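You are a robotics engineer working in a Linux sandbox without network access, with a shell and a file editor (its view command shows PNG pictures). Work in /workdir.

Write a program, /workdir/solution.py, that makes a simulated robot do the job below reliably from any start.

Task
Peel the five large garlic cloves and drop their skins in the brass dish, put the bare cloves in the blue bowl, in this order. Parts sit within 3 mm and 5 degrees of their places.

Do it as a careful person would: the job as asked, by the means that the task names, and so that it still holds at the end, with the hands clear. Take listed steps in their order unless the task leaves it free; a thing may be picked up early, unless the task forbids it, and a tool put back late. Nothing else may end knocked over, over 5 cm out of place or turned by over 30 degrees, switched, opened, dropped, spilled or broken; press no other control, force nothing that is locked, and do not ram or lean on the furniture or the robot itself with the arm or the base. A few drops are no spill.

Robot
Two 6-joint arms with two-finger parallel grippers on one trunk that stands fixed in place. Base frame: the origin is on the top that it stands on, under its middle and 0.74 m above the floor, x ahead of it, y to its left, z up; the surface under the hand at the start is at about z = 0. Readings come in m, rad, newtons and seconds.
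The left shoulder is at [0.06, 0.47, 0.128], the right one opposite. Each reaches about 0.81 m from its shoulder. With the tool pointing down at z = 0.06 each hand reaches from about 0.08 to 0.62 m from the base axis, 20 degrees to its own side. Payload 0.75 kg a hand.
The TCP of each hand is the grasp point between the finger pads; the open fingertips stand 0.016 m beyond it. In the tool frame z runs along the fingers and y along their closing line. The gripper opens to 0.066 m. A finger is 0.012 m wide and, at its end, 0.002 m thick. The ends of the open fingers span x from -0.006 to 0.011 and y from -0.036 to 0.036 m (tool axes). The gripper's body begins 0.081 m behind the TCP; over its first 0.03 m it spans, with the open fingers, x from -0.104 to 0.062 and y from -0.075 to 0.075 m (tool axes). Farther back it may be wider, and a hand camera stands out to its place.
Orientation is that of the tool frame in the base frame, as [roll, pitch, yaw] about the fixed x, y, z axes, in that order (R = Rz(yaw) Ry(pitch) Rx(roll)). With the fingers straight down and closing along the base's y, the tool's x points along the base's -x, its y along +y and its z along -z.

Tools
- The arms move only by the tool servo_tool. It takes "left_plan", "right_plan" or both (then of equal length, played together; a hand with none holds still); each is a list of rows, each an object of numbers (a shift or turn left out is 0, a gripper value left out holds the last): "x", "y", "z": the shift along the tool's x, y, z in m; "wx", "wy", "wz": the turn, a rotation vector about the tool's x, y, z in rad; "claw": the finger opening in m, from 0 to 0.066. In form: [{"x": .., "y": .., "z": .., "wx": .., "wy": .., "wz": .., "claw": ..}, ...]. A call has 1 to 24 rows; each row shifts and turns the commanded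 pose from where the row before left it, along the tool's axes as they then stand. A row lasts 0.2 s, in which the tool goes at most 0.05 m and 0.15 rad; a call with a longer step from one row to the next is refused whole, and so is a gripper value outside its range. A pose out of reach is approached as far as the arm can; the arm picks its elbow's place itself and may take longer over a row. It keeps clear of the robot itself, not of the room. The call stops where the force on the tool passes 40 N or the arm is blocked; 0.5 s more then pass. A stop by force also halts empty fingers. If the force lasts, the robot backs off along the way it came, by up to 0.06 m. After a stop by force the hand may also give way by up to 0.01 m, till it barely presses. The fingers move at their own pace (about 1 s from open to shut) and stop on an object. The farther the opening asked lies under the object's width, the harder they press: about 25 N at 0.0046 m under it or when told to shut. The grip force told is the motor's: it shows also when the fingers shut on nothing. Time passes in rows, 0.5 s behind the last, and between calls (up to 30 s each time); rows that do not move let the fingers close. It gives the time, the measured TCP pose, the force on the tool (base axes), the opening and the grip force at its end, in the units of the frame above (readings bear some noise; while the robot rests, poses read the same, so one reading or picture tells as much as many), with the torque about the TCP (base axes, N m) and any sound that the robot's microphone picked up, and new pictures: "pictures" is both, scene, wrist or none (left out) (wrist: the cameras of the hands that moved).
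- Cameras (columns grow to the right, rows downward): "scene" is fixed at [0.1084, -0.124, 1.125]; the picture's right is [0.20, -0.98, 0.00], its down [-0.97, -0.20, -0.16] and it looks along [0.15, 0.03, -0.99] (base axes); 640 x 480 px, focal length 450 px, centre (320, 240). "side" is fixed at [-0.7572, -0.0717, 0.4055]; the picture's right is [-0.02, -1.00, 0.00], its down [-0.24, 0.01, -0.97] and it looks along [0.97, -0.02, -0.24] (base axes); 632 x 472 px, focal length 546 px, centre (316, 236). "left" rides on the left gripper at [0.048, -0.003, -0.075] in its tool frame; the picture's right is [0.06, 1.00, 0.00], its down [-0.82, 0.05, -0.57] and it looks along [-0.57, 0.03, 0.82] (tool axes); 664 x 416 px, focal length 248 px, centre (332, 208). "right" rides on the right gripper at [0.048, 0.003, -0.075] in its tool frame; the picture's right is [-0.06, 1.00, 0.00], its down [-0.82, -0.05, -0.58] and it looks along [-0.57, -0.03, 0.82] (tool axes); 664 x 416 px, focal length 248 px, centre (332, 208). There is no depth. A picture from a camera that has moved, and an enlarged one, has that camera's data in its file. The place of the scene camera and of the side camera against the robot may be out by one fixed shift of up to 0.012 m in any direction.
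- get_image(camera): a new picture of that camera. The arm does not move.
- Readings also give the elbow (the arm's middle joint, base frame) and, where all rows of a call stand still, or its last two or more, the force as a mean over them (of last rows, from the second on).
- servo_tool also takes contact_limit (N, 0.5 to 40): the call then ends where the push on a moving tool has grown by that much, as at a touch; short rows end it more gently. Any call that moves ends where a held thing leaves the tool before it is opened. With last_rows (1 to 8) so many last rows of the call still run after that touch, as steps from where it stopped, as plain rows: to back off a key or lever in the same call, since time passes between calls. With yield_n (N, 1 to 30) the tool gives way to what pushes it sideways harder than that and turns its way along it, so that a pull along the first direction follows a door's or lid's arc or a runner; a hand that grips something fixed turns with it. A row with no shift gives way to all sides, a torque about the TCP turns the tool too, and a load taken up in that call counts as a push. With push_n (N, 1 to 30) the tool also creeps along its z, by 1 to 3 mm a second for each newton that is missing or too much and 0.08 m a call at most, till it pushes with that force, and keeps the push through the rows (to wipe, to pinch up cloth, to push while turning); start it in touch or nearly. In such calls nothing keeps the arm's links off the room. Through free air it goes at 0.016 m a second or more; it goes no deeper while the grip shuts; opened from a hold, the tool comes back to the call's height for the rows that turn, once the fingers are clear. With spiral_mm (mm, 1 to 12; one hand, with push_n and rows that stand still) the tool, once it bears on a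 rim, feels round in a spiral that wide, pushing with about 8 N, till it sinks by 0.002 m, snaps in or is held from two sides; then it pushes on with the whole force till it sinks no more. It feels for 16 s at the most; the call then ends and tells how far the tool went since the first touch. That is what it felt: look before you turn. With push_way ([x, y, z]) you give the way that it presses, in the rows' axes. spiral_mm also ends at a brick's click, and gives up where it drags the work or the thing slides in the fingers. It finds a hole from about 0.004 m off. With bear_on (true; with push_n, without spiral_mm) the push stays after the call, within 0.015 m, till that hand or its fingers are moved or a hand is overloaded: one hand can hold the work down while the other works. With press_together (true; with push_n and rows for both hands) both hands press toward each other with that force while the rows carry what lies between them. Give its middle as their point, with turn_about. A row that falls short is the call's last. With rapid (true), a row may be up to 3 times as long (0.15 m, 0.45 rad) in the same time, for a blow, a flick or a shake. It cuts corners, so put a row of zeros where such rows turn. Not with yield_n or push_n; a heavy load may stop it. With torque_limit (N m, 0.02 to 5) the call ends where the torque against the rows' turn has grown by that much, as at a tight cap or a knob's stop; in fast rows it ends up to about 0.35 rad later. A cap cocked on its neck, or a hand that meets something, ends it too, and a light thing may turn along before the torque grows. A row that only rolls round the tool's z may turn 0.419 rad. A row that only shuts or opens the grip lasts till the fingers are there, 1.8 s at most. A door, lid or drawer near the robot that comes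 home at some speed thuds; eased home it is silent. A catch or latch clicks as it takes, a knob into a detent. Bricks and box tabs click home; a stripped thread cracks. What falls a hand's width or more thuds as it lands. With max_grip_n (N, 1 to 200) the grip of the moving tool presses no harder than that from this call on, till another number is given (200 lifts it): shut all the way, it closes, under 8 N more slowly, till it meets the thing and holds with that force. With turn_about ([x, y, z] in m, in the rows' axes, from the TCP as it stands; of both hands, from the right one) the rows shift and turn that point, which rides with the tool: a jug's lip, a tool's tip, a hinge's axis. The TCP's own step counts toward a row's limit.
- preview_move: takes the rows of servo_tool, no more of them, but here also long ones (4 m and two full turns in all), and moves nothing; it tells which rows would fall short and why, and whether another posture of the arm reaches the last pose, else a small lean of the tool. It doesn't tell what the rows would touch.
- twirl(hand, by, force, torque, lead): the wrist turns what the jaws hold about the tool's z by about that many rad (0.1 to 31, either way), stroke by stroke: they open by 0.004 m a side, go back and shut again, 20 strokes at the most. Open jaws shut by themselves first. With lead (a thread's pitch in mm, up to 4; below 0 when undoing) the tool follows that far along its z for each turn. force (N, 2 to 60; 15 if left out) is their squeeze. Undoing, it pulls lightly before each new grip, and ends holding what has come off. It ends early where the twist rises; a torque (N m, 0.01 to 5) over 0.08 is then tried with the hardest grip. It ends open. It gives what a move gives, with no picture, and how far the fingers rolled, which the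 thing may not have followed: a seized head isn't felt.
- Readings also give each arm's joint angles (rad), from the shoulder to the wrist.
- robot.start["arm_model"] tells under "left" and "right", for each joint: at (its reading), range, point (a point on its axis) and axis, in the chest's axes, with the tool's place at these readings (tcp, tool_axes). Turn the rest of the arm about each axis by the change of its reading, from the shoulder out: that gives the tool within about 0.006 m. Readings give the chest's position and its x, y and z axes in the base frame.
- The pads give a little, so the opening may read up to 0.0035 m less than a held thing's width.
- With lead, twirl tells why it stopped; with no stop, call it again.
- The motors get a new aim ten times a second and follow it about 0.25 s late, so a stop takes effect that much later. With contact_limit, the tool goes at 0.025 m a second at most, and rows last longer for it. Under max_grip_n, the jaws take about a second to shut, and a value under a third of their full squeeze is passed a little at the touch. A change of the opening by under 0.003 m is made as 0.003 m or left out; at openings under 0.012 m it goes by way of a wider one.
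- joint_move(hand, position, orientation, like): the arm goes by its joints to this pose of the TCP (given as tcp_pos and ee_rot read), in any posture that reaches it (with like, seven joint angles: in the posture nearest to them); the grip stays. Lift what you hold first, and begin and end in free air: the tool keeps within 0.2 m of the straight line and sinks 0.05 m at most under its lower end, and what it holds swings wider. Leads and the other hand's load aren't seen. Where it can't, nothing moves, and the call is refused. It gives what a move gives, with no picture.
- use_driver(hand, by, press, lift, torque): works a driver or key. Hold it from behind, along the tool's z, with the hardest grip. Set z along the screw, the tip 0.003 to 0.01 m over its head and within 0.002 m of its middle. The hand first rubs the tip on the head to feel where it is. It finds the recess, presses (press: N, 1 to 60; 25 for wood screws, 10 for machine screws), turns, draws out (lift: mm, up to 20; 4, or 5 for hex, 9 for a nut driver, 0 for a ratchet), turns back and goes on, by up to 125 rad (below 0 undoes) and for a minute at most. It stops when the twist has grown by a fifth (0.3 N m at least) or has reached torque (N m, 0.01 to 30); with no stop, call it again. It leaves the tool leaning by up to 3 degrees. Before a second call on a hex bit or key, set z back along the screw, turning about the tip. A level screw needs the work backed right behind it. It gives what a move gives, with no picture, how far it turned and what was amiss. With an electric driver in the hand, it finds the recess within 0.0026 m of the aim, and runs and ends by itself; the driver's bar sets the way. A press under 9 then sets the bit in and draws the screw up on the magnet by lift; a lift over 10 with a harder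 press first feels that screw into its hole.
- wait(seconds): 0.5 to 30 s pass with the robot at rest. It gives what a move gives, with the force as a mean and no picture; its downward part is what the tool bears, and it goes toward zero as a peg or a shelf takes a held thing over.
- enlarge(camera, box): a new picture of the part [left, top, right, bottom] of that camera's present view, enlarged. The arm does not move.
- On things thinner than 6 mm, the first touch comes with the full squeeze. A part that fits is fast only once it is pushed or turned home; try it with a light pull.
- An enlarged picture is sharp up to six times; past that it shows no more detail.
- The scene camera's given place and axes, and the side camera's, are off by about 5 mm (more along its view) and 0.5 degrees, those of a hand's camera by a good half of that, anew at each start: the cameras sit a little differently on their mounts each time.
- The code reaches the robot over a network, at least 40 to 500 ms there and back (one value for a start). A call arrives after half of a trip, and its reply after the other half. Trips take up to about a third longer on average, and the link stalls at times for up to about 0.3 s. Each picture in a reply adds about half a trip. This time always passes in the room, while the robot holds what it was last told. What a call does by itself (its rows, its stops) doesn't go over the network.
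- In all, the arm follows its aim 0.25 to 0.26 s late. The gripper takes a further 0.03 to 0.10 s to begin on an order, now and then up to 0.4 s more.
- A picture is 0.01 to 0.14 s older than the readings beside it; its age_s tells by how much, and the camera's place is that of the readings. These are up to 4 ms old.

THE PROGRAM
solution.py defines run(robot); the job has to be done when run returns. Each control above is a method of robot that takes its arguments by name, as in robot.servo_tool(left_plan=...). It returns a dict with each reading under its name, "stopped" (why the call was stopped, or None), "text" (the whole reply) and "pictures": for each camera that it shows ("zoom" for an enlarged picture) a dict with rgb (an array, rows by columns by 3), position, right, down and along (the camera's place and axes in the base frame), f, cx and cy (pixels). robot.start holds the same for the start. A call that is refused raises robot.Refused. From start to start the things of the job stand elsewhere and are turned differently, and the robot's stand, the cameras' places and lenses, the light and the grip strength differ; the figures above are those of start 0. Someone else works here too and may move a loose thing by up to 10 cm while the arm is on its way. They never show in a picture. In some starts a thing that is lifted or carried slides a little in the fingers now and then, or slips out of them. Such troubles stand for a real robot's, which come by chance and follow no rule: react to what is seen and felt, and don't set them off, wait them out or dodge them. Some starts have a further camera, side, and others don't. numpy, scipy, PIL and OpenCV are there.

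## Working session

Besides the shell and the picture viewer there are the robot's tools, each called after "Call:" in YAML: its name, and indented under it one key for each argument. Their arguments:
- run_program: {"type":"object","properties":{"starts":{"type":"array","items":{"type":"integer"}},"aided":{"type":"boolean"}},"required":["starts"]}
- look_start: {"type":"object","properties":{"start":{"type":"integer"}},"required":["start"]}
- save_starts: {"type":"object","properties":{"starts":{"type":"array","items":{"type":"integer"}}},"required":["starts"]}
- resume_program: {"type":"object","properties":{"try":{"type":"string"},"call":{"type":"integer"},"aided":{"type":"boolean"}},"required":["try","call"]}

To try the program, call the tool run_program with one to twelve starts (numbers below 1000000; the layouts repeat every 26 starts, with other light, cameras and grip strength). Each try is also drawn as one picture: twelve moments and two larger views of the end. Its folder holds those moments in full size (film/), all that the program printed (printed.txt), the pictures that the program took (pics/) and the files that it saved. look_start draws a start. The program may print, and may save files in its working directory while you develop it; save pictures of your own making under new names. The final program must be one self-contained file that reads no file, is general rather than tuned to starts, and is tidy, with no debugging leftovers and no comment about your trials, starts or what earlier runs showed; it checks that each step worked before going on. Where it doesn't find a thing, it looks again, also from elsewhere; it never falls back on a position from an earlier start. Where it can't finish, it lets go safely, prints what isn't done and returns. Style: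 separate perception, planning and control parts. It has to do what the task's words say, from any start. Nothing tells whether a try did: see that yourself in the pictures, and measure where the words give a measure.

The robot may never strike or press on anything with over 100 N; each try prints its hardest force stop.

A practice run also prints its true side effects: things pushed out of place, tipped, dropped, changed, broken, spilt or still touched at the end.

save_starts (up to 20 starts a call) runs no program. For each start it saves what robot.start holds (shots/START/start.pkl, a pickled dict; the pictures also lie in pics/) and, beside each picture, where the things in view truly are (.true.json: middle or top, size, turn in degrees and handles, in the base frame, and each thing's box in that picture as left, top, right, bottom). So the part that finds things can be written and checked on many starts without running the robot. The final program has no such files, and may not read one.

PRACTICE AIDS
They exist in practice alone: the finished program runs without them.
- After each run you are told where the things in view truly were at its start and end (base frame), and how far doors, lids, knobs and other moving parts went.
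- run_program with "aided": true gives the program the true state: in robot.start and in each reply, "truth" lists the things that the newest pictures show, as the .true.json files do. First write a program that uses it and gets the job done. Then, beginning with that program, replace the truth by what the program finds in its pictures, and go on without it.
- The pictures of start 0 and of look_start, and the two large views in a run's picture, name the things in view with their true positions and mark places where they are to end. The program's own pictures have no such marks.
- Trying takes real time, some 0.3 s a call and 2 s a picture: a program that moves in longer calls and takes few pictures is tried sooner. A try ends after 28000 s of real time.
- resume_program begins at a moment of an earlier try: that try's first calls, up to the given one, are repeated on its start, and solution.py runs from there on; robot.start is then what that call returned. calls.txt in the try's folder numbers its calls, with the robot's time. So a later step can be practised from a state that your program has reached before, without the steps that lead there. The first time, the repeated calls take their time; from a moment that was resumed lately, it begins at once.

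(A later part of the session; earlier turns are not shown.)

```bash
cd /workdir && grep -n "" runs/024_start45/trace.txt | awk -F: '{print $2":"$3}' | awk '$1>=600 && $1<=660' | cut -c1-230; grep "^\[6[0-5]" runs/024_start45/log.txt | cut -c1-200; grep -n "TEXT" runs/024_start45/log.txt | cut -c1-200 | grep -v pop
```

```text
600 truth [('clove', [223, 54, 26], 72.0, 0), ('clove', [113, -132, 10], 93.0, 98), ('clove', [100, 218, 16], 36.0, 80), ('clove', [112, -114, 23], 175.0, 0), ('clove', [108, -156, 23], -100.0, 0), ('garli', [450, 152, 8], 68.0, 8
601 truth [('clove', [223, 54, 26], 72.0, 0), ('clove', [113, -132, 10], 93.0, 98), ('clove', [100, 218, 16], 36.0, 80), ('clove', [112, -114, 23], 175.0, 0), ('clove', [108, -156, 23], -100.0, 0), ('garli', [450, 152, 8], 68.0, 8
602 truth [('clove', [223, 54, 26], 72.0, 0), ('clove', [113, -132, 10], 93.0, 98), ('clove', [100, 218, 16], 36.0, 80), ('clove', [112, -114, 23], 175.0, 0), ('clove', [108, -156, 23], -100.0, 0), ('garli', [450, 152, 8], 68.0, 8
603 truth [('clove', [223, 54, 26], 72.0, 0), ('clove', [113, -132, 10], 93.0, 98), ('clove', [100, 218, 16], 36.0, 80), ('clove', [112, -114, 23], 175.0, 0), ('clove', [108, -156, 23], -100.0, 0), ('garli', [450, 152, 8], 68.0, 8
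604 truth [('clove', [223, 54, 26], 72.0, 0), ('clove', [113, -132, 10], 93.0, 98), ('clove', [100, 218, 16], 36.0, 80), ('clove', [112, -114, 23], 175.0, 0), ('clove', [108, -156, 23], -100.0, 0), ('garli', [450, 152, 8], 68.0, 8
605 truth [('clove', [223, 54, 26], 72.0, 0), ('clove', [113, -132, 10], 93.0, 98), ('clove', [100, 218, 16], 36.0, 80), ('clove', [112, -114, 23], 175.0, 0), ('clove', [108, -156, 23], -100.0, 0), ('garli', [450, 152, 8], 68.0, 8
606 truth [('clove', [223, 54, 26], 72.0, 0), ('clove', [113, -132, 10], 93.0, 98), ('clove', [100, 218, 16], 36.0, 80), ('clove', [112, -114, 23], 175.0, 0), ('clove', [108, -156, 23], -100.0, 0), ('garli', [450, 152, 8], 68.0, 8
607 truth [('clove', [223, 54, 26], 72.0, 0), ('clove', [113, -132, 10], 93.0, 98), ('clove', [100, 218, 16], 36.0, 80), ('clove', [112, -114, 23], 175.0, 0), ('clove', [108, -156, 23], -100.0, 0), ('garli', [450, 152, 8], 68.0, 8
608 truth [('clove', [223, 54, 26], 72.0, 0), ('clove', [113, -132, 10], 93.0, 98), ('clove', [100, 218, 16], 36.0, 80), ('clove', [112, -114, 23], 175.0, 0), ('clove', [108, -156, 23], -100.0, 0), ('garli', [450, 152, 8], 68.0, 8
609 truth [('clove', [223, 54, 26], 72.0, 0), ('clove', [113, -132, 10], 93.0, 98), ('clove', [100, 218, 16], 36.0, 80), ('clove', [112, -114, 23], 175.0, 0), ('clove', [108, -156, 23], -100.0, 0), ('garli', [450, 152, 8], 68.0, 8
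610 837.5 left rows 24 [100.1, 231.6, 120.3] F [-0.7, 4.4, -0.2] gap 0.0357 0.1 q [1.41, -0.3, 0.0, 2.26, -0.01, 1.2, -2.61]:
611 838.6 left rows 2 [88.8, 220.8, 117.0] F [-0.6, 5.5, -0.5] gap 0.0357 0.1 q [1.47, -0.27, 0.0, 2.24, -0.02, 1.19, -2.7]:
612 truth [('clove', [223, 54, 26], 72.0, 0), ('clove', [113, -132, 10], 93.0, 98), ('clove', [100, 218, 16], 36.0, 80), ('clove', [112, -114, 23], 175.0, 0), ('clove', [108, -156, 23], -100.0, 0), ('garli', [450, 152, 8], 68.0, 8
613 truth [('clove', [223, 54, 26], 72.0, 0), ('clove', [113, -132, 10], 93.0, 98), ('clove', [100, 218, 16], 36.0, 80), ('clove', [112, -114, 23], 175.0, 0), ('clove', [108, -156, 23], -100.0, 0), ('garli', [450, 152, 8], 68.0, 8
614 841.5 left rows 8 [105.4, 245.6, 55.7] F [-0.4, -0.3, 3.7] gap 0.0357 0.0 q [1.37, -0.25, 0.0, 2.45, 0.0, 0.92, -2.97]:
615 842.6 left rows 2 [106.2, 251.2, 50.3] F [-0.5, -0.8, 3.2] gap 0.0357 0.1 q [1.36, -0.24, 0.0, 2.47, 0.0, 0.91, -2.98]:
616 truth [('clove', [223, 54, 26], 72.0, 0), ('clove', [113, -132, 10], 93.0, 98), ('clove', [100, 218, 16], 36.0, 80), ('clove', [112, -114, 23], 175.0, 0), ('clove', [108, -156, 23], -100.0, 0), ('garli', [450, 152, 8], 68.0, 8
617 844.3 left rows 4 [96.8, 247.6, 32.9] F [-2.1, 2.0, 23.1] gap 0.0351 0.0 q [1.4, -0.2, 0.0, 2.51, 0.0, 0.81, -2.97]:
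618 845.4 left rows 2 [95.9, 251.8, 33.2] F [-1.4, -2.4, 3.4] gap 0.0353 0.2 q [1.41, -0.2, 0.0, 2.51, 0.0, 0.84, -2.97]:
619 truth [('clove', [223, 54, 26], 72.0, 0), ('clove', [113, -132, 10], 93.0, 98), ('clove', [100, 218, 16], 36.0, 80), ('clove', [112, -114, 23], 175.0, 0), ('clove', [108, -156, 23], -100.0, 0), ('garli', [450, 152, 8], 68.0, 8
620 846.7 left rows 2 [96.4, 248.1, 26.8] F [-2.4, 2.3, 21.0] gap 0.0353 0.0 q [1.41, -0.18, 0.0, 2.51, -0.0, 0.8, -2.96]:
621 847.8 left rows 2 [96.4, 251.9, 27.2] F [-0.7, -2.2, -1.4] gap 0.0356 0.0 q [1.41, -0.18, 0.0, 2.51, -0.0, 0.82, -2.96]:
622 848.8 left rows 2 [96.8, 250.4, 27.4] F [1.2, -4.7, -0.7] gap 0.0357 0.0 q [1.4, -0.18, 0.0, 2.51, 0.0, 0.81, -2.96]:
623 truth [('clove', [223, 54, 26], 72.0, 0), ('clove', [113, -132, 10], 93.0, 98), ('clove', [100, 218, 16], 36.0, 80), ('clove', [112, -114, 23], 175.0, 0), ('clove', [108, -156, 23], -100.0, 0), ('garli', [450, 152, 8], 68.0, 8
624 850.1 left rows 2 [97.2, 248.2, 27.3] F [1.0, -1.0, 7.7] gap 0.0357 0.3 q [1.41, -0.18, 0.0, 2.51, -0.0, 0.8, -2.96]:
625 851.2 left rows 2 [96.2, 248.9, 23.2] F [0.7, -0.8, 3.2] gap 0.0357 0.1 q [1.41, -0.16, 0.0, 2.51, -0.0, 0.79, -2.96]:
626 852.2 left rows 2 [94.6, 249.9, 22.7] F [0.7, -1.5, 2.7] gap 0.0357 0.0 q [1.41, -0.16, 0.0, 2.52, 0.0, 0.79, -2.97]:
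627 truth [('clove', [223, 54, 26], 72.0, 0), ('clove', [113, -132, 10], 93.0, 98), ('clove', [100, 218, 16], 36.0, 80), ('clove', [112, -114, 23], 175.0, 0), ('clove', [108, -156, 23], -100.0, 0), ('garli', [450, 152, 8], 68.0, 8
628 854.9 left rows 3 [94.5, 250.4, 21.8] F [0.8, -1.4, 3.2] gap 0.0167 9.7 q [1.41, -0.16, 0.0, 2.52, 0.0, 0.79, -2.96]:
629 857.0 left rows 7 [93.6, 253.1, 122.5] F [0.4, -1.1, -4.9] gap 0.0167 9.2 q [1.41, -0.38, 0.0, 2.32, 0.0, 1.23, -2.97]:
630 859.7 left rows 10 [357.0, 280.3, 119.2] F [-5.0, 2.7, -1.2] gap 0.0167 10.4 q [0.57, 0.04, 0.0, 1.89, -0.01, 1.21, -2.95]:
631 865.1 left rows 24 [358.7, 280.8, 119.7] F [-1.9, 0.9, -0.2] gap 0.0167 9.7 q [0.57, 0.05, 0.0, 1.88, -0.01, 1.22, 0.4]:
632 869.0 left rows 16 [358.5, 280.8, 119.7] F [-2.6, 1.0, -0.4] gap 0.0167 9.8 q [0.57, 0.05, 0.0, 1.88, -0.01, 1.22, 2.5]:
633 871.2 left rows 8 [403.4, 33.7, 116.1] F [-4.4, 6.0, 0.4] gap 0.0167 9.8 q [0.76, 0.45, 0.0, 1.42, 0.53, 0.9, 2.09]:
634 truth [('clove', [223, 54, 26], 72.0, 0), ('clove', [113, -132, 10], 93.0, 98), ('clove', [411, 5, 138], 34.0, 43), ('clove', [112, -114, 23], 175.0, 0), ('clove', [108, -156, 23], -100.0, 0), ('garli', [450, 152, 8], 68.0, 85
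635 874.8 right rows 13 [407.0, -125.2, 217.0] F [-6.5, -4.8, -2.4] gap 0.0258 0.1 q [0.59, 0.21, 0.0, 1.44, 0.53, 1.2, 2.01]:
636 876.2 right rows 4 [408.9, -44.2, 215.6] F [-8.8, -7.7, -4.3] gap 0.0258 0.0 q [0.73, 0.4, 0.0, 1.17, 0.48, 1.2, 2.18]:
637 truth [('clove', [223, 54, 26], 72.0, 0), ('clove', [113, -132, 10], 93.0, 98), ('clove', [411, 5, 138], 34.0, 43), ('clove', [112, -114, 23], 175.0, 0), ('clove', [108, -156, 23], -100.0, 0), ('garli', [450, 152, 8], 68.0, 85
638 878.0 right rows 4 [415.3, -21.1, 198.7] F [-8.6, -7.6, -3.3] gap 0.0258 0.1 q [0.74, 0.5, 0.0, 1.06, 0.52, 1.23, 2.11]:
639 truth [('clove', [223, 54, 26], 72.0, 0), ('clove', [113, -132, 10], 93.0, 98), ('clove', [411, 5, 138], 34.0, 43), ('clove', [112, -114, 23], 175.0, 0), ('clove', [108, -156, 23], -100.0, 0), ('garli', [450, 152, 8], 68.0, 85
640 879.7 right rows 4 [414.9, -11.4, 177.0] F [1.2, 1.3, 2.8] gap 0.0258 0.0 q [0.75, 0.54, 0.0, 1.08, 0.53, 1.18, 2.07]:
641 880.8 right rows 2 [412.9, -12.1, 168.2] F [4.3, 3.1, 2.7] gap 0.0258 0.0 q [0.75, 0.54, 0.0, 1.11, 0.54, 1.17, 2.06]:
642 881.8 right rows 2 [412.4, -12.2, 167.8] F [-1.2, -1.4, -1.0] gap 0.0258 0.0 q [0.75, 0.54, 0.0, 1.11, 0.53, 1.17, 2.07]:
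643 882.8 right rows 2 [411.4, -12.0, 166.9] F [0.1, -0.8, -1.8] gap 0.0258 0.3 q [0.76, 0.54, 0.0, 1.11, 0.52, 1.17, 2.08]:
644 883.9 right rows 2 [411.4, -10.9, 170.6] F [-2.4, -0.4, -3.7] gap 0.0258 0.0 q [0.76, 0.54, 0.0, 1.1, 0.53, 1.17, 2.07]:
645 884.9 right rows 2 [411.9, -11.2, 170.7] F [-0.4, -0.8, -3.5] gap 0.0258 0.0 q [0.75, 0.54, 0.0, 1.1, 0.53, 1.17, 2.07]:
646 886.0 right rows 2 [412.2, -11.7, 171.0] F [-1.2, -0.7, -4.2] gap 0.0258 0.1 q [0.75, 0.54, 0.0, 1.1, 0.53, 1.17, 2.07]:
647 truth [('clove', [223, 54, 26], 72.0, 0), ('clove', [113, -132, 10], 93.0, 98), ('clove', [411, 4, 138], 34.0, 43), ('clove', [112, -114, 23], 175.0, 0), ('clove', [108, -156, 23], -100.0, 0), ('garli', [450, 152, 8], 68.0, 85
648 887.3 right rows 2 [416.3, -13.2, 172.3] F [11.1, 10.1, 1.5] gap 0.0258 0.0 q [0.75, 0.53, 0.0, 1.11, 0.53, 1.15, 2.07]:
649 888.4 right rows 2 [416.6, -15.2, 170.8] F [9.5, 10.2, 0.0] gap 0.0258 0.1 q [0.75, 0.53, 0.0, 1.12, 0.52, 1.15, 2.08]:
650 889.4 right rows 2 [413.9, -14.6, 171.4] F [6.8, 6.8, -0.1] gap 0.0258 0.1 q [0.75, 0.53, 0.0, 1.12, 0.53, 1.16, 2.07]:
651 truth [('clove', [223, 54, 26], 72.0, 0), ('clove', [113, -132, 10], 93.0, 98), ('clove', [411, 4, 138], 34.0, 43), ('clove', [112, -114, 23], 175.0, 0), ('clove', [108, -156, 23], -100.0, 0), ('garli', [450, 152, 8], 68.0, 85
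652 891.3 right rows 3 [414.8, -15.1, 171.4] F [8.9, 7.6, 0.8] gap 0.0031 32.9 q [0.75, 0.53, 0.0, 1.12, 0.53, 1.16, 2.07]:
653 894.0 right rows 10 [417.0, -26.7, 182.1] F [9.6, 9.7, 0.4] gap 0.0027 33.2 q [0.73, 0.5, 0.0, 1.13, 0.54, 1.18, 2.06]:
654 895.8 right rows 6 [419.7, -51.5, 203.9] F [10.1, 8.2, 1.0] gap 0.0027 32.7 q [0.68, 0.44, 0.0, 1.16, 0.54, 1.23, 2.04]:
655 897.1 left rows 3 [402.9, 31.4, 116.1] F [-5.7, 4.9, -0.7] gap 0.0164 9.5 q [0.76, 0.46, 0.0, 1.42, 0.54, 0.9, 2.08]:
656 truth [('clove', [223, 54, 26], 72.0, 0), ('clove', [113, -132, 10], 93.0, 98), ('clove', [416, -33, 170], 48.0, 41), ('clove', [112, -114, 23], 175.0, 0), ('clove', [108, -156, 23], -100.0, 0), ('garli', [450, 152, 8], 68.0, 
657 898.6 right rows 3 [419.7, -51.5, 203.9] F [10.9, 8.9, 0.8] gap 0.0027 33.6 q [0.68, 0.44, 0.0, 1.16, 0.54, 1.23, 2.04]:
658 901.1 right rows 9 [122.4, -140.4, 149.6] F [1.4, 7.6, 0.5] gap 0.0027 33.0 q [1.39, -0.03, 0.0, 1.88, -0.01, 1.31, 2.6]:
659 truth [('clove', [223, 54, 26], 72.0, 0), ('clove', [113, -132, 10], 93.0, 98), ('clove', [140, -137, 124], 70.0, 7), ('clove', [112, -114, 23], 175.0, 0), ('clove', [108, -156, 23], -100.0, 0), ('garli', [450, 152, 8], 68.0, 
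660 902.7 right rows 3 [116.0, -133.0, 117.2] F [-0.2, 0.8, 3.8] gap 0.0027 33.0 q [1.41, 0.01, 0.0, 1.93, -0.01, 1.2, 2.57]:
[60 76s] measure b ok mis 0.2 cov 0.95 moved [-0.4, 0.0, 0.3] [18.6, 0.5, -0.7]
[61 78s] TEXT None ["right joints allow a turn about the tool's z of: [0.873, -5.061]"]
[61 78s] >> put right brass dish
[61 78s] CHAOS stale brass dish [-30.5, 43.1, 0.0]
[62 79s] TEXT None ["right joints allow a turn about the tool's z of: [0.873, -5.061]"]
[62 79s] CHAOS drop skin [375.3, -66.5, 183.2]
[63 80s] TEXT None ["right joints allow a turn about the tool's z of: [0.698, -5.236]", 'heard: thud']
[63 80s] PRINT Could not put a piece down: TEST drop skin
[64 83s] TEXT None ["right joints allow a turn about the tool's z of: [0.524, -5.411]"]
[65 84s] TEXT None ["left joints allow a turn about the tool's z of: [5.061, -0.873]"]
[65 84s] >> put left plate
[600 828s] pieces blue  []
[601 828s] pieces brass [('s', [99, -116], 'up', 0.76), ('s', [95, -158], 'up', 0.75), ('s', [89, -136], 'up', 0.74)]
[602 828s] pieces open  []
[603 828s] pieces open  []
[604 828s] pieces open  [('u', [82, 227], -60, 0.73), ('b', [67, 290], -135, 0.82), ('b', [26, 251], -98, 0.79), ('b', [99, 254], 128, 0.76)]
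[605 828s] pieces open  [('u', [83, 228], -68, 0.79), ('b', [67, 290], -128, 0.86), ('b', [26, 251], -98, 0.8), ('b', [99, 254], 128, 0.77)]
[606 828s] pieces open  []
[607 828s] pieces open  [('b', [436, 145], -30, 0.99)]
[608 828s] pieces open  [('b', [436, 145], -30, 0.99)]
[609 828s] pieces open  [('b', [433, 149], -8, 0.83)]
[609 828s] >> pick unpeeled clove[82.0, 227.0, 11.0]
[609 828s] grasp left root lean 0 az -60 open 34.0 intr [24.5, -91.6, -232.0]
[610 838s] TEXT None ["left joints allow a turn about the tool's z of: [0.349, -5.585]"]
[611 839s] TEXT None ["left joints allow a turn about the tool's z of: [0.349, -5.76]"]
[612 839s] pieces plate [('u', [112, 235], -68, 0.85), ('b', [58, 263], -98, 0.87), ('b', [131, 262], 120, 0.84)]
[613 839s] measure u ok mis 0.2 cov 0.98 moved [-0.1, 0.1, 1.6] [3.3, -11.5, -1.7]
[614 842s] TEXT None ["left joints allow a turn about the tool's z of: [0.0, -5.934]"]
[615 843s] TEXT None ["left joints allow a turn about the tool's z of: [0.0, -5.934]"]
[615 843s]   settle l 2 calls, off [0.2, 0.2, -0.6] [0.1, -0.0, 1.0] lag [2.0, -4.0, 1.2] F [-0.5, -0.8, 3.2]
[616 843s] measure u ok mis 0.1 cov 0.96 moved [-8.7, 1.1, 1.6] [8.3, -9.6, 0.2]
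[617 844s] TEXT None ["left joints allow a turn about the tool's z of: [0.0, -5.934]"]
[618 845s] TEXT None ["left joints allow a turn about the tool's z of: [0.0, -5.934]"]
[618 845s]   settle l 2 calls, off [0.3, -1.8, 6.2] [0.0, 0.0, -0.2] lag [0.2, -4.2, -0.1] F [-1.4, -2.4, 3.4]
[619 845s] measure u ok mis 0.1 cov 0.97 moved [-1.9, -1.8, 0.8] [3.0, -2.8, 0.5]
[620 847s] TEXT None ["left joints allow a turn about the tool's z of: [0.0, -5.934]"]
[621 848s] TEXT None ["left joints allow a turn about the tool's z of: [0.0, -5.934]"]
[622 849s] TEXT None ["left joints allow a turn about the tool's z of: [0.0, -5.934]"]
[622 849s]   settle l 3 calls, off [-0.1, 1.0, 4.6] [0.0, 0.1, 0.5] lag [1.8, -2.3, -2.2] F [1.2, -4.7, -0.7]
[623 849s] measure u ok mis 0.1 cov 0.96 moved [-0.2, -0.4, 0.6] [1.3, -1.6, 0.7]
[624 850s] TEXT None ["left joints allow a turn about the tool's z of: [0.0, -5.934]"]
[625 851s] TEXT None ["left joints allow a turn about the tool's z of: [0.0, -5.934]"]
[626 852s] TEXT None ["left joints allow a turn about the tool's z of: [0.0, -5.934]"]
[626 852s]   settle l 3 calls, off [0.5, -0.8, -0.7] [0.2, 0.2, -0.2] lag [3.1, -4.5, 0.9] F [0.7, -1.5, 2.7]
[627 852s] measure u ok mis 0.1 cov 0.96 moved [-0.4, -0.1, 0.0] [0.1, -0.1, -0.3]
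[628 855s] TEXT None ["left joints allow a turn about the tool's z of: [0.0, -5.934]"]
[628 855s]   grip l 0.0167 9.7 at [94.5, 250.4, 21.8] q [1.41, -0.16, 2.52, 0.0, 0.79, -2.96]
[629 857s] TEXT None ["left joints allow a turn about the tool's z of: [0.0, -5.934]"]
[629 857s] >> peel
[630 860s] TEXT None ["left joints allow a turn about the tool's z of: [0.0, -5.934]"]
[631 865s] TEXT None ["left joints allow a turn about the tool's z of: [3.316, -2.618]"]
[632 869s] TEXT None ["left joints allow a turn about the tool's z of: [5.411, -0.524]"]
[633 871s] TEXT None ["left joints allow a turn about the tool's z of: [5.061, -0.873]"]
[634 871s] measure u ok mis 0.1 cov 0.96 moved [-0.6, -0.1, -0.1] [-1.6, -0.2, 1.2]
[635 875s] TEXT None ["right joints allow a turn about the tool's z of: [1.047, -5.061]"]
[636 876s] TEXT None ["right joints allow a turn about the tool's z of: [0.873, -5.236]"]
[637 876s] measure u ok mis 0.1 cov 0.97 moved [5.0, 3.4, 35.9] [-1.8, 11.5, 1.1]
[638 878s] TEXT None ["right joints allow a turn about the tool's z of: [0.873, -5.061]"]
[638 878s]   settle r 1 calls, off [0.5, -2.1, 1.2] [0.2, -0.0, -0.4] lag [5.4, -2.4, -5.9] F [-8.6, -7.6, -3.3]
[639 878s] measure u ok mis 0.1 cov 0.98 moved [0.5, -1.6, -0.8] [0.9, -1.2, 0.6]
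[640 880s] TEXT None ["right joints allow a turn about the tool's z of: [0.873, -5.061]"]
[641 881s] TEXT None ["right joints allow a turn about the tool's z of: [0.873, -5.061]"]
< truncated lines 124-499 >
...s allow a turn about the tool's z of: [0.0, -5.934]"]
774:[617 844s] TEXT None ["left joints allow a turn about the tool's z of: [0.0, -5.934]"]
775:[618 845s] TEXT None ["left joints allow a turn about the tool's z of: [0.0, -5.934]"]
778:[620 847s] TEXT None ["left joints allow a turn about the tool's z of: [0.0, -5.934]"]
779:[621 848s] TEXT None ["left joints allow a turn about the tool's z of: [0.0, -5.934]"]
780:[622 849s] TEXT None ["left joints allow a turn about the tool's z of: [0.0, -5.934]"]
783:[624 850s] TEXT None ["left joints allow a turn about the tool's z of: [0.0, -5.934]"]
784:[625 851s] TEXT None ["left joints allow a turn about the tool's z of: [0.0, -5.934]"]
785:[626 852s] TEXT None ["left joints allow a turn about the tool's z of: [0.0, -5.934]"]
788:[628 855s] TEXT None ["left joints allow a turn about the tool's z of: [0.0, -5.934]"]
790:[629 857s] TEXT None ["left joints allow a turn about the tool's z of: [0.0, -5.934]"]
792:[630 860s] TEXT None ["left joints allow a turn about the tool's z of: [0.0, -5.934]"]
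793:[631 865s] TEXT None ["left joints allow a turn about the tool's z of: [3.316, -2.618]"]
794:[632 869s] TEXT None ["left joints allow a turn about the tool's z of: [5.411, -0.524]"]
795:[633 871s] TEXT None ["left joints allow a turn about the tool's z of: [5.061, -0.873]"]
797:[635 875s] TEXT None ["right joints allow a turn about the tool's z of: [1.047, -5.061]"]
798:[636 876s] TEXT None ["right joints allow a turn about the tool's z of: [0.873, -5.236]"]
800:[638 878s] TEXT None ["right joints allow a turn about the tool's z of: [0.873, -5.061]"]
803:[640 880s] TEXT None ["right joints allow a turn about the tool's z of: [0.873, -5.061]"]
804:[641 881s] TEXT None ["right joints allow a turn about the tool's z of: [0.873, -5.061]"]
805:[642 882s] TEXT None ["right joints allow a turn about the tool's z of: [0.873, -5.061]"]
806:[643 883s] TEXT None ["right joints allow a turn about the tool's z of: [0.873, -5.061]"]
807:[644 884s] TEXT None ["right joints allow a turn about the tool's z of: [0.873, -5.061]"]
808:[645 885s] TEXT None ["right joints allow a turn about the tool's z of: [0.873, -5.061]"]
809:[646 886s] TEXT None ["right joints allow a turn about the tool's z of: [0.873, -5.061]"]
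812:[648 887s] TEXT None ["right joints allow a turn about the tool's z of: [0.873, -5.061]"]
813:[649 888s] TEXT None ["right joints allow a turn about the tool's z of: [0.873, -5.061]"]
814:[650 889s] TEXT None ["right joints allow a turn about the tool's z of: [0.873, -5.061]"]
817:[652 891s] TEXT None ["right joints allow a turn about the tool's z of: [0.873, -5.061]"]
820:[654 896s] TEXT None ["right joints allow a turn about the tool's z of: [0.873, -5.061]"]
821:[655 897s] TEXT None ["left joints allow a turn about the tool's z of: [5.061, -0.873]"]
823:[657 899s] TEXT None ["right joints allow a turn about the tool's z of: [0.873, -5.061]"]
825:[658 901s] TEXT None ["right joints allow a turn about the tool's z of: [0.349, -5.585]"]
827:[660 903s] TEXT None ["right joints allow a turn about the tool's z of: [0.349, -5.585]"]
828:[661 904s] TEXT None ["right joints allow a turn about the tool's z of: [0.524, -5.585]"]
830:[662 905s] TEXT None ["right joints allow a turn about the tool's z of: [0.524, -5.585]"]
832:[663 907s] TEXT None ["right joints allow a turn about the tool's z of: [0.524, -5.585]"]
833:[664 908s] TEXT None ["right joints allow a turn about the tool's z of: [0.524, -5.585]"]
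834:[665 911s] TEXT None ["right joints allow a turn about the tool's z of: [0.524, -5.585]"]
835:[666 913s] TEXT None ["left joints allow a turn about the tool's z of: [5.061, -0.873]"]
837:[667 915s] TEXT None ["left joints allow a turn about the tool's z of: [5.585, -0.524]"]
838:[668 916s] TEXT None ["left joints allow a turn about the tool's z of: [5.585, -0.349]"]
839:[669 918s] TEXT None ["left joints allow a turn about the tool's z of: [5.585, -0.349]"]
841:[671 920s] TEXT None ["left joints allow a turn about the tool's z of: [5.585, -0.349]"]
842:[672 922s] TEXT None ["left joints allow a turn about the tool's z of: [5.585, -0.349]"]
844:[673 924s] TEXT None ["left joints allow a turn about the tool's z of: [5.585, -0.349]"]
846:[674 925s] TEXT None ["left joints allow a turn about the tool's z of: [5.585, -0.349]"]
847:[675 927s] TEXT None ["left joints allow a turn about the tool's z of: [5.585, -0.349]"]
848:[676 930s] TEXT None ["left joints allow a turn about the tool's z of: [5.585, -0.524]"]
866:[689 940s] TEXT None ["left joints allow a turn about the tool's z of: [2.967, -2.967]"]
867:[690 943s] TEXT None ["left joints allow a turn about the tool's z of: [2.269, -3.84]"]
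870:[693 946s] TEXT None ["left joints allow a turn about the tool's z of: [2.269, -3.665]"]
873:[695 947s] TEXT None ["left joints allow a turn about the tool's z of: [2.443, -3.665]"]
877:[697 949s] TEXT None ["left joints allow a turn about the tool's z of: [2.443, -3.665]"]
878:[698 950s] TEXT None ["left joints allow a turn about the tool's z of: [2.443, -3.665]"]
879:[699 951s] TEXT None ["left joints allow a turn about the tool's z of: [2.443, -3.665]"]
880:[700 952s] TEXT None ["left joints allow a turn about the tool's z of: [2.443, -3.665]"]
881:[701 953s] TEXT None ["left joints allow a turn about the tool's z of: [2.443, -3.665]"]
882:[702 954s] TEXT None ["left joints allow a turn about the tool's z of: [2.443, -3.665]"]
883:[703 955s] TEXT None ["left joints allow a turn about the tool's z of: [2.443, -3.665]"]
887:[705 958s] TEXT None ["left joints allow a turn about the tool's z of: [2.443, -3.665]"]
889:[706 960s] TEXT None ["left joints allow a turn about the tool's z of: [2.443, -3.491]"]
890:[707 961s] TEXT None ["left joints allow a turn about the tool's z of: [2.443, -3.491]"]
892:[708 963s] TEXT None ["left joints allow a turn about the tool's z of: [2.443, -3.491]"]
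894:[710 965s] TEXT None ["left joints allow a turn about the tool's z of: [2.443, -3.491]"]
895:[711 967s] TEXT None ["left joints allow a turn about the tool's z of: [2.443, -3.491]"]
897:[712 968s] TEXT None ["left joints allow a turn about the tool's z of: [2.443, -3.491]"]
899:[713 970s] TEXT None ["left joints allow a turn about the tool's z of: [2.443, -3.491]"]
900:[714 972s] TEXT None ["left joints allow a turn about the tool's z of: [2.443, -3.491]"]
901:[715 975s] TEXT None ["left joints allow a turn about the tool's z of: [2.443, -3.491]"]
919:[728 982s] TEXT None ["left joints allow a turn about the tool's z of: [2.269, -3.665]"]
922:[731 985s] TEXT None ["left joints allow a turn about the tool's z of: [2.094, -3.84]"]
925:[733 987s] TEXT None ["left joints allow a turn about the tool's z of: [2.094, -3.84]"]
928:[735 988s] TEXT None ["left joints allow a turn about the tool's z of: [2.094, -3.84]"]
930:[736 989s] TEXT None ["left joints allow a turn about the tool's z of: [2.094, -3.84]"]
931:[737 991s] TEXT None ["left joints allow a turn about the tool's z of: [2.094, -3.84]"]
932:[738 992s] TEXT None ["left joints allow a turn about the tool's z of: [2.094, -3.84]"]
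933:[739 993s] TEXT None ["left joints allow a turn about the tool's z of: [2.094, -3.84]"]
937:[741 996s] TEXT None ["left joints allow a turn about the tool's z of: [2.094, -3.84]"]
939:[742 998s] TEXT None ["left joints allow a turn about the tool's z of: [2.094, -3.84]"]
940:[743 999s] TEXT None ["left joints allow a turn about the tool's z of: [2.094, -3.84]"]
942:[744 1002s] TEXT None ["left joints allow a turn about the tool's z of: [1.92, -4.014]"]
944:[746 1003s] TEXT None ["left joints allow a turn about the tool's z of: [1.92, -4.014]"]
945:[747 1005s] TEXT None ["left joints allow a turn about the tool's z of: [1.92, -4.014]"]
947:[748 1006s] TEXT None ["left joints allow a turn about the tool's z of: [1.92, -4.014]"]
949:[749 1008s] TEXT None ["left joints allow a turn about the tool's z of: [1.92, -4.014]"]
950:[750 1010s] TEXT None ["left joints allow a turn about the tool's z of: [1.92, -4.014]"]
951:[751 1013s] TEXT None ["left joints allow a turn about the tool's z of: [1.92, -4.014]"]
969:[764 1020s] TEXT None ["left joints allow a turn about the tool's z of: [2.443, -3.491]"]
972:[767 1022s] TEXT None ["left joints allow a turn about the tool's z of: [2.443, -3.665]"]
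975:[769 1024s] TEXT None ["left joints allow a turn about the tool's z of: [2.443, -3.491]"]
978:[771 1026s] TEXT None ["left joints allow a turn about the tool's z of: [2.443, -3.491]"]
980:[772 1027s] TEXT None ["left joints allow a turn about the tool's z of: [2.443, -3.491]"]
981:[773 1028s] TEXT None ["left joints allow a turn about the tool's z of: [2.443, -3.491]"]
982:[774 1029s] TEXT None ["left joints allow a turn about the tool's z of: [2.443, -3.491]"]
983:[775 1030s] TEXT None ["left joints allow a turn about the tool's z of: [2.443, -3.491]"]
984:[776 1031s] TEXT None ["left joints allow a turn about the tool's z of: [2.443, -3.491]"]
985:[777 1032s] TEXT None ["left joints allow a turn about the tool's z of: [2.443, -3.491]"]
986:[778 1033s] TEXT None ["left joints allow a turn about the tool's z of: [2.443, -3.491]"]
990:[780 1036s] TEXT None ["left joints allow a turn about the tool's z of: [2.443, -3.491]"]
992:[781 1038s] TEXT None ["left joints allow a turn about the tool's z of: [2.443, -3.491]"]
993:[782 1039s] TEXT None ["left joints allow a turn about the tool's z of: [2.443, -3.491]"]
995:[783 1043s] TEXT None ["left joints allow a turn about the tool's z of: [4.014, -1.92]"]
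997:[785 1044s] TEXT None ["left joints allow a turn about the tool's z of: [4.014, -1.92]"]
998:[786 1046s] TEXT None ["left joints allow a turn about the tool's z of: [4.014, -1.92]"]
1000:[787 1047s] TEXT None ["left joints allow a turn about the tool's z of: [4.014, -1.92]"]
1002:[788 1049s] TEXT None ["left joints allow a turn about the tool's z of: [4.014, -1.92]"]
1003:[789 1051s] TEXT None ["left joints allow a turn about the tool's z of: [4.014, -1.92]"]
1004:[790 1054s] TEXT None ["left joints allow a turn about the tool's z of: [4.014, -1.92]"]
1022:[803 1062s] TEXT None ["left joints allow a turn about the tool's z of: [3.316, -2.618]"]
1025:[806 1065s] TEXT None ["left joints allow a turn about the tool's z of: [3.142, -2.793]"]
1026:[807 1066s] TEXT None ["left joints allow a turn about the tool's z of: [3.142, -2.793]"]
1029:[809 1068s] TEXT None ["left joints allow a turn about the tool's z of: [3.142, -2.793]"]
1032:[811 1069s] TEXT None ["left joints allow a turn about the tool's z of: [3.142, -2.793]"]
1034:[812 1070s] TEXT None ["left joints allow a turn about the tool's z of: [3.142, -2.793]"]
1035:[813 1071s] TEXT None ["left joints allow a turn about the tool's z of: [3.142, -2.793]"]
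1036:[814 1072s] TEXT None ["left joints allow a turn about the tool's z of: [3.142, -2.793]"]
1037:[815 1073s] TEXT None ["left joints allow a turn about the tool's z of: [3.142, -2.793]"]
1038:[816 1074s] TEXT None ["left joints allow a turn about the tool's z of: [3.142, -2.793]"]
1039:[817 1075s] TEXT None ["left joints allow a turn about the tool's z of: [3.142, -2.793]"]
1043:[819 1078s] TEXT None ["left joints allow a turn about the tool's z of: [3.142, -2.793]"]
1045:[820 1080s] TEXT None ["left joints allow a turn about the tool's z of: [3.142, -2.793]"]
1046:[821 1081s] TEXT None ["left joints allow a turn about the tool's z of: [3.142, -2.793]"]
1048:[822 1084s] TEXT None ["left joints allow a turn about the tool's z of: [2.443, -3.491]"]
1050:[824 1085s] TEXT None ["left joints allow a turn about the tool's z of: [2.618, -3.491]"]
1051:[825 1087s] TEXT None ["left joints allow a turn about the tool's z of: [2.443, -3.491]"]
1053:[826 1088s] TEXT None ["left joints allow a turn about the tool's z of: [2.443, -3.491]"]
1055:[827 1090s] TEXT None ["left joints allow a turn about the tool's z of: [2.443, -3.491]"]
1056:[828 1092s] TEXT None ["left joints allow a turn about the tool's z of: [2.443, -3.491]"]
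1057:[829 1095s] TEXT None ["left joints allow a turn about the tool's z of: [2.443, -3.491]"]
1075:[842 1101s] TEXT None ["left joints allow a turn about the tool's z of: [3.142, -2.793]"]
1078:[845 1104s] TEXT None ["left joints allow a turn about the tool's z of: [3.142, -2.793]"]
1081:[847 1106s] TEXT None ["left joints allow a turn about the tool's z of: [3.142, -2.793]"]
1082:[848 1107s] TEXT None ["left joints allow a turn about the tool's z of: [3.142, -2.793]"]
1086:[850 1108s] TEXT None ["left joints allow a turn about the tool's z of: [3.142, -2.793]"]
1087:[851 1109s] TEXT None ["left joints allow a turn about the tool's z of: [3.142, -2.793]"]
1088:[852 1110s] TEXT None ["left joints allow a turn about the tool's z of: [3.142, -2.793]"]
1089:[853 1111s] TEXT None ["left joints allow a turn about the tool's z of: [3.142, -2.793]"]
1090:[854 1112s] TEXT None ["left joints allow a turn about the tool's z of: [3.142, -2.793]"]
1091:[855 1114s] TEXT None ["left joints allow a turn about the tool's z of: [3.142, -2.793]"]
1092:[856 1114s] TEXT None ["left joints allow a turn about the tool's z of: [3.142, -2.793]"]
1093:[857 1116s] TEXT None ["left joints allow a turn about the tool's z of: [3.142, -2.793]"]
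1094:[858 1117s] TEXT None ["left joints allow a turn about the tool's z of: [3.142, -2.793]"]
1095:[859 1118s] TEXT None ["left joints allow a turn about the tool's z of: [3.142, -2.793]"]
1096:[860 1119s] TEXT None ["left joints allow a turn about the tool's z of: [3.142, -2.793]"]
1097:[861 1120s] TEXT None ["left joints allow a turn about the tool's z of: [3.142, -2.793]"]
1098:[862 1121s] TEXT None ["left joints allow a turn about the tool's z of: [3.142, -2.793]"]
1099:[863 1122s] TEXT None ["left joints allow a turn about the tool's z of: [3.142, -2.793]"]
1103:[865 1124s] TEXT None ["left joints allow a turn about the tool's z of: [3.142, -2.793]"]
1105:[866 1126s] TEXT None ["left joints allow a turn about the tool's z of: [3.142, -2.793]"]
1106:[867 1128s] TEXT None ["left joints allow a turn about the tool's z of: [3.142, -2.793]"]
1108:[868 1130s] TEXT None ["left joints allow a turn about the tool's z of: [4.014, -1.92]"]
1110:[870 1133s] TEXT None ["left joints allow a turn about the tool's z of: [5.061, -0.873]"]
1111:[871 1135s] TEXT None ["left joints allow a turn about the tool's z of: [5.061, -0.873]"]
1113:[872 1136s] TEXT None ["left joints allow a turn about the tool's z of: [5.061, -0.873]"]
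1115:[873 1137s] TEXT None ["left joints allow a turn about the tool's z of: [5.061, -0.873]"]
1116:[874 1139s] TEXT None ["left joints allow a turn about the tool's z of: [5.061, -0.873]"]
1117:[875 1142s] TEXT None ["left joints allow a turn about the tool's z of: [5.061, -0.873]"]
1134:[888 1148s] TEXT None ["right joints allow a turn about the tool's z of: [0.524, -5.585]"]
1135:[889 1150s] TEXT None ["left joints allow a turn about the tool's z of: [5.061, -0.873]"]
```

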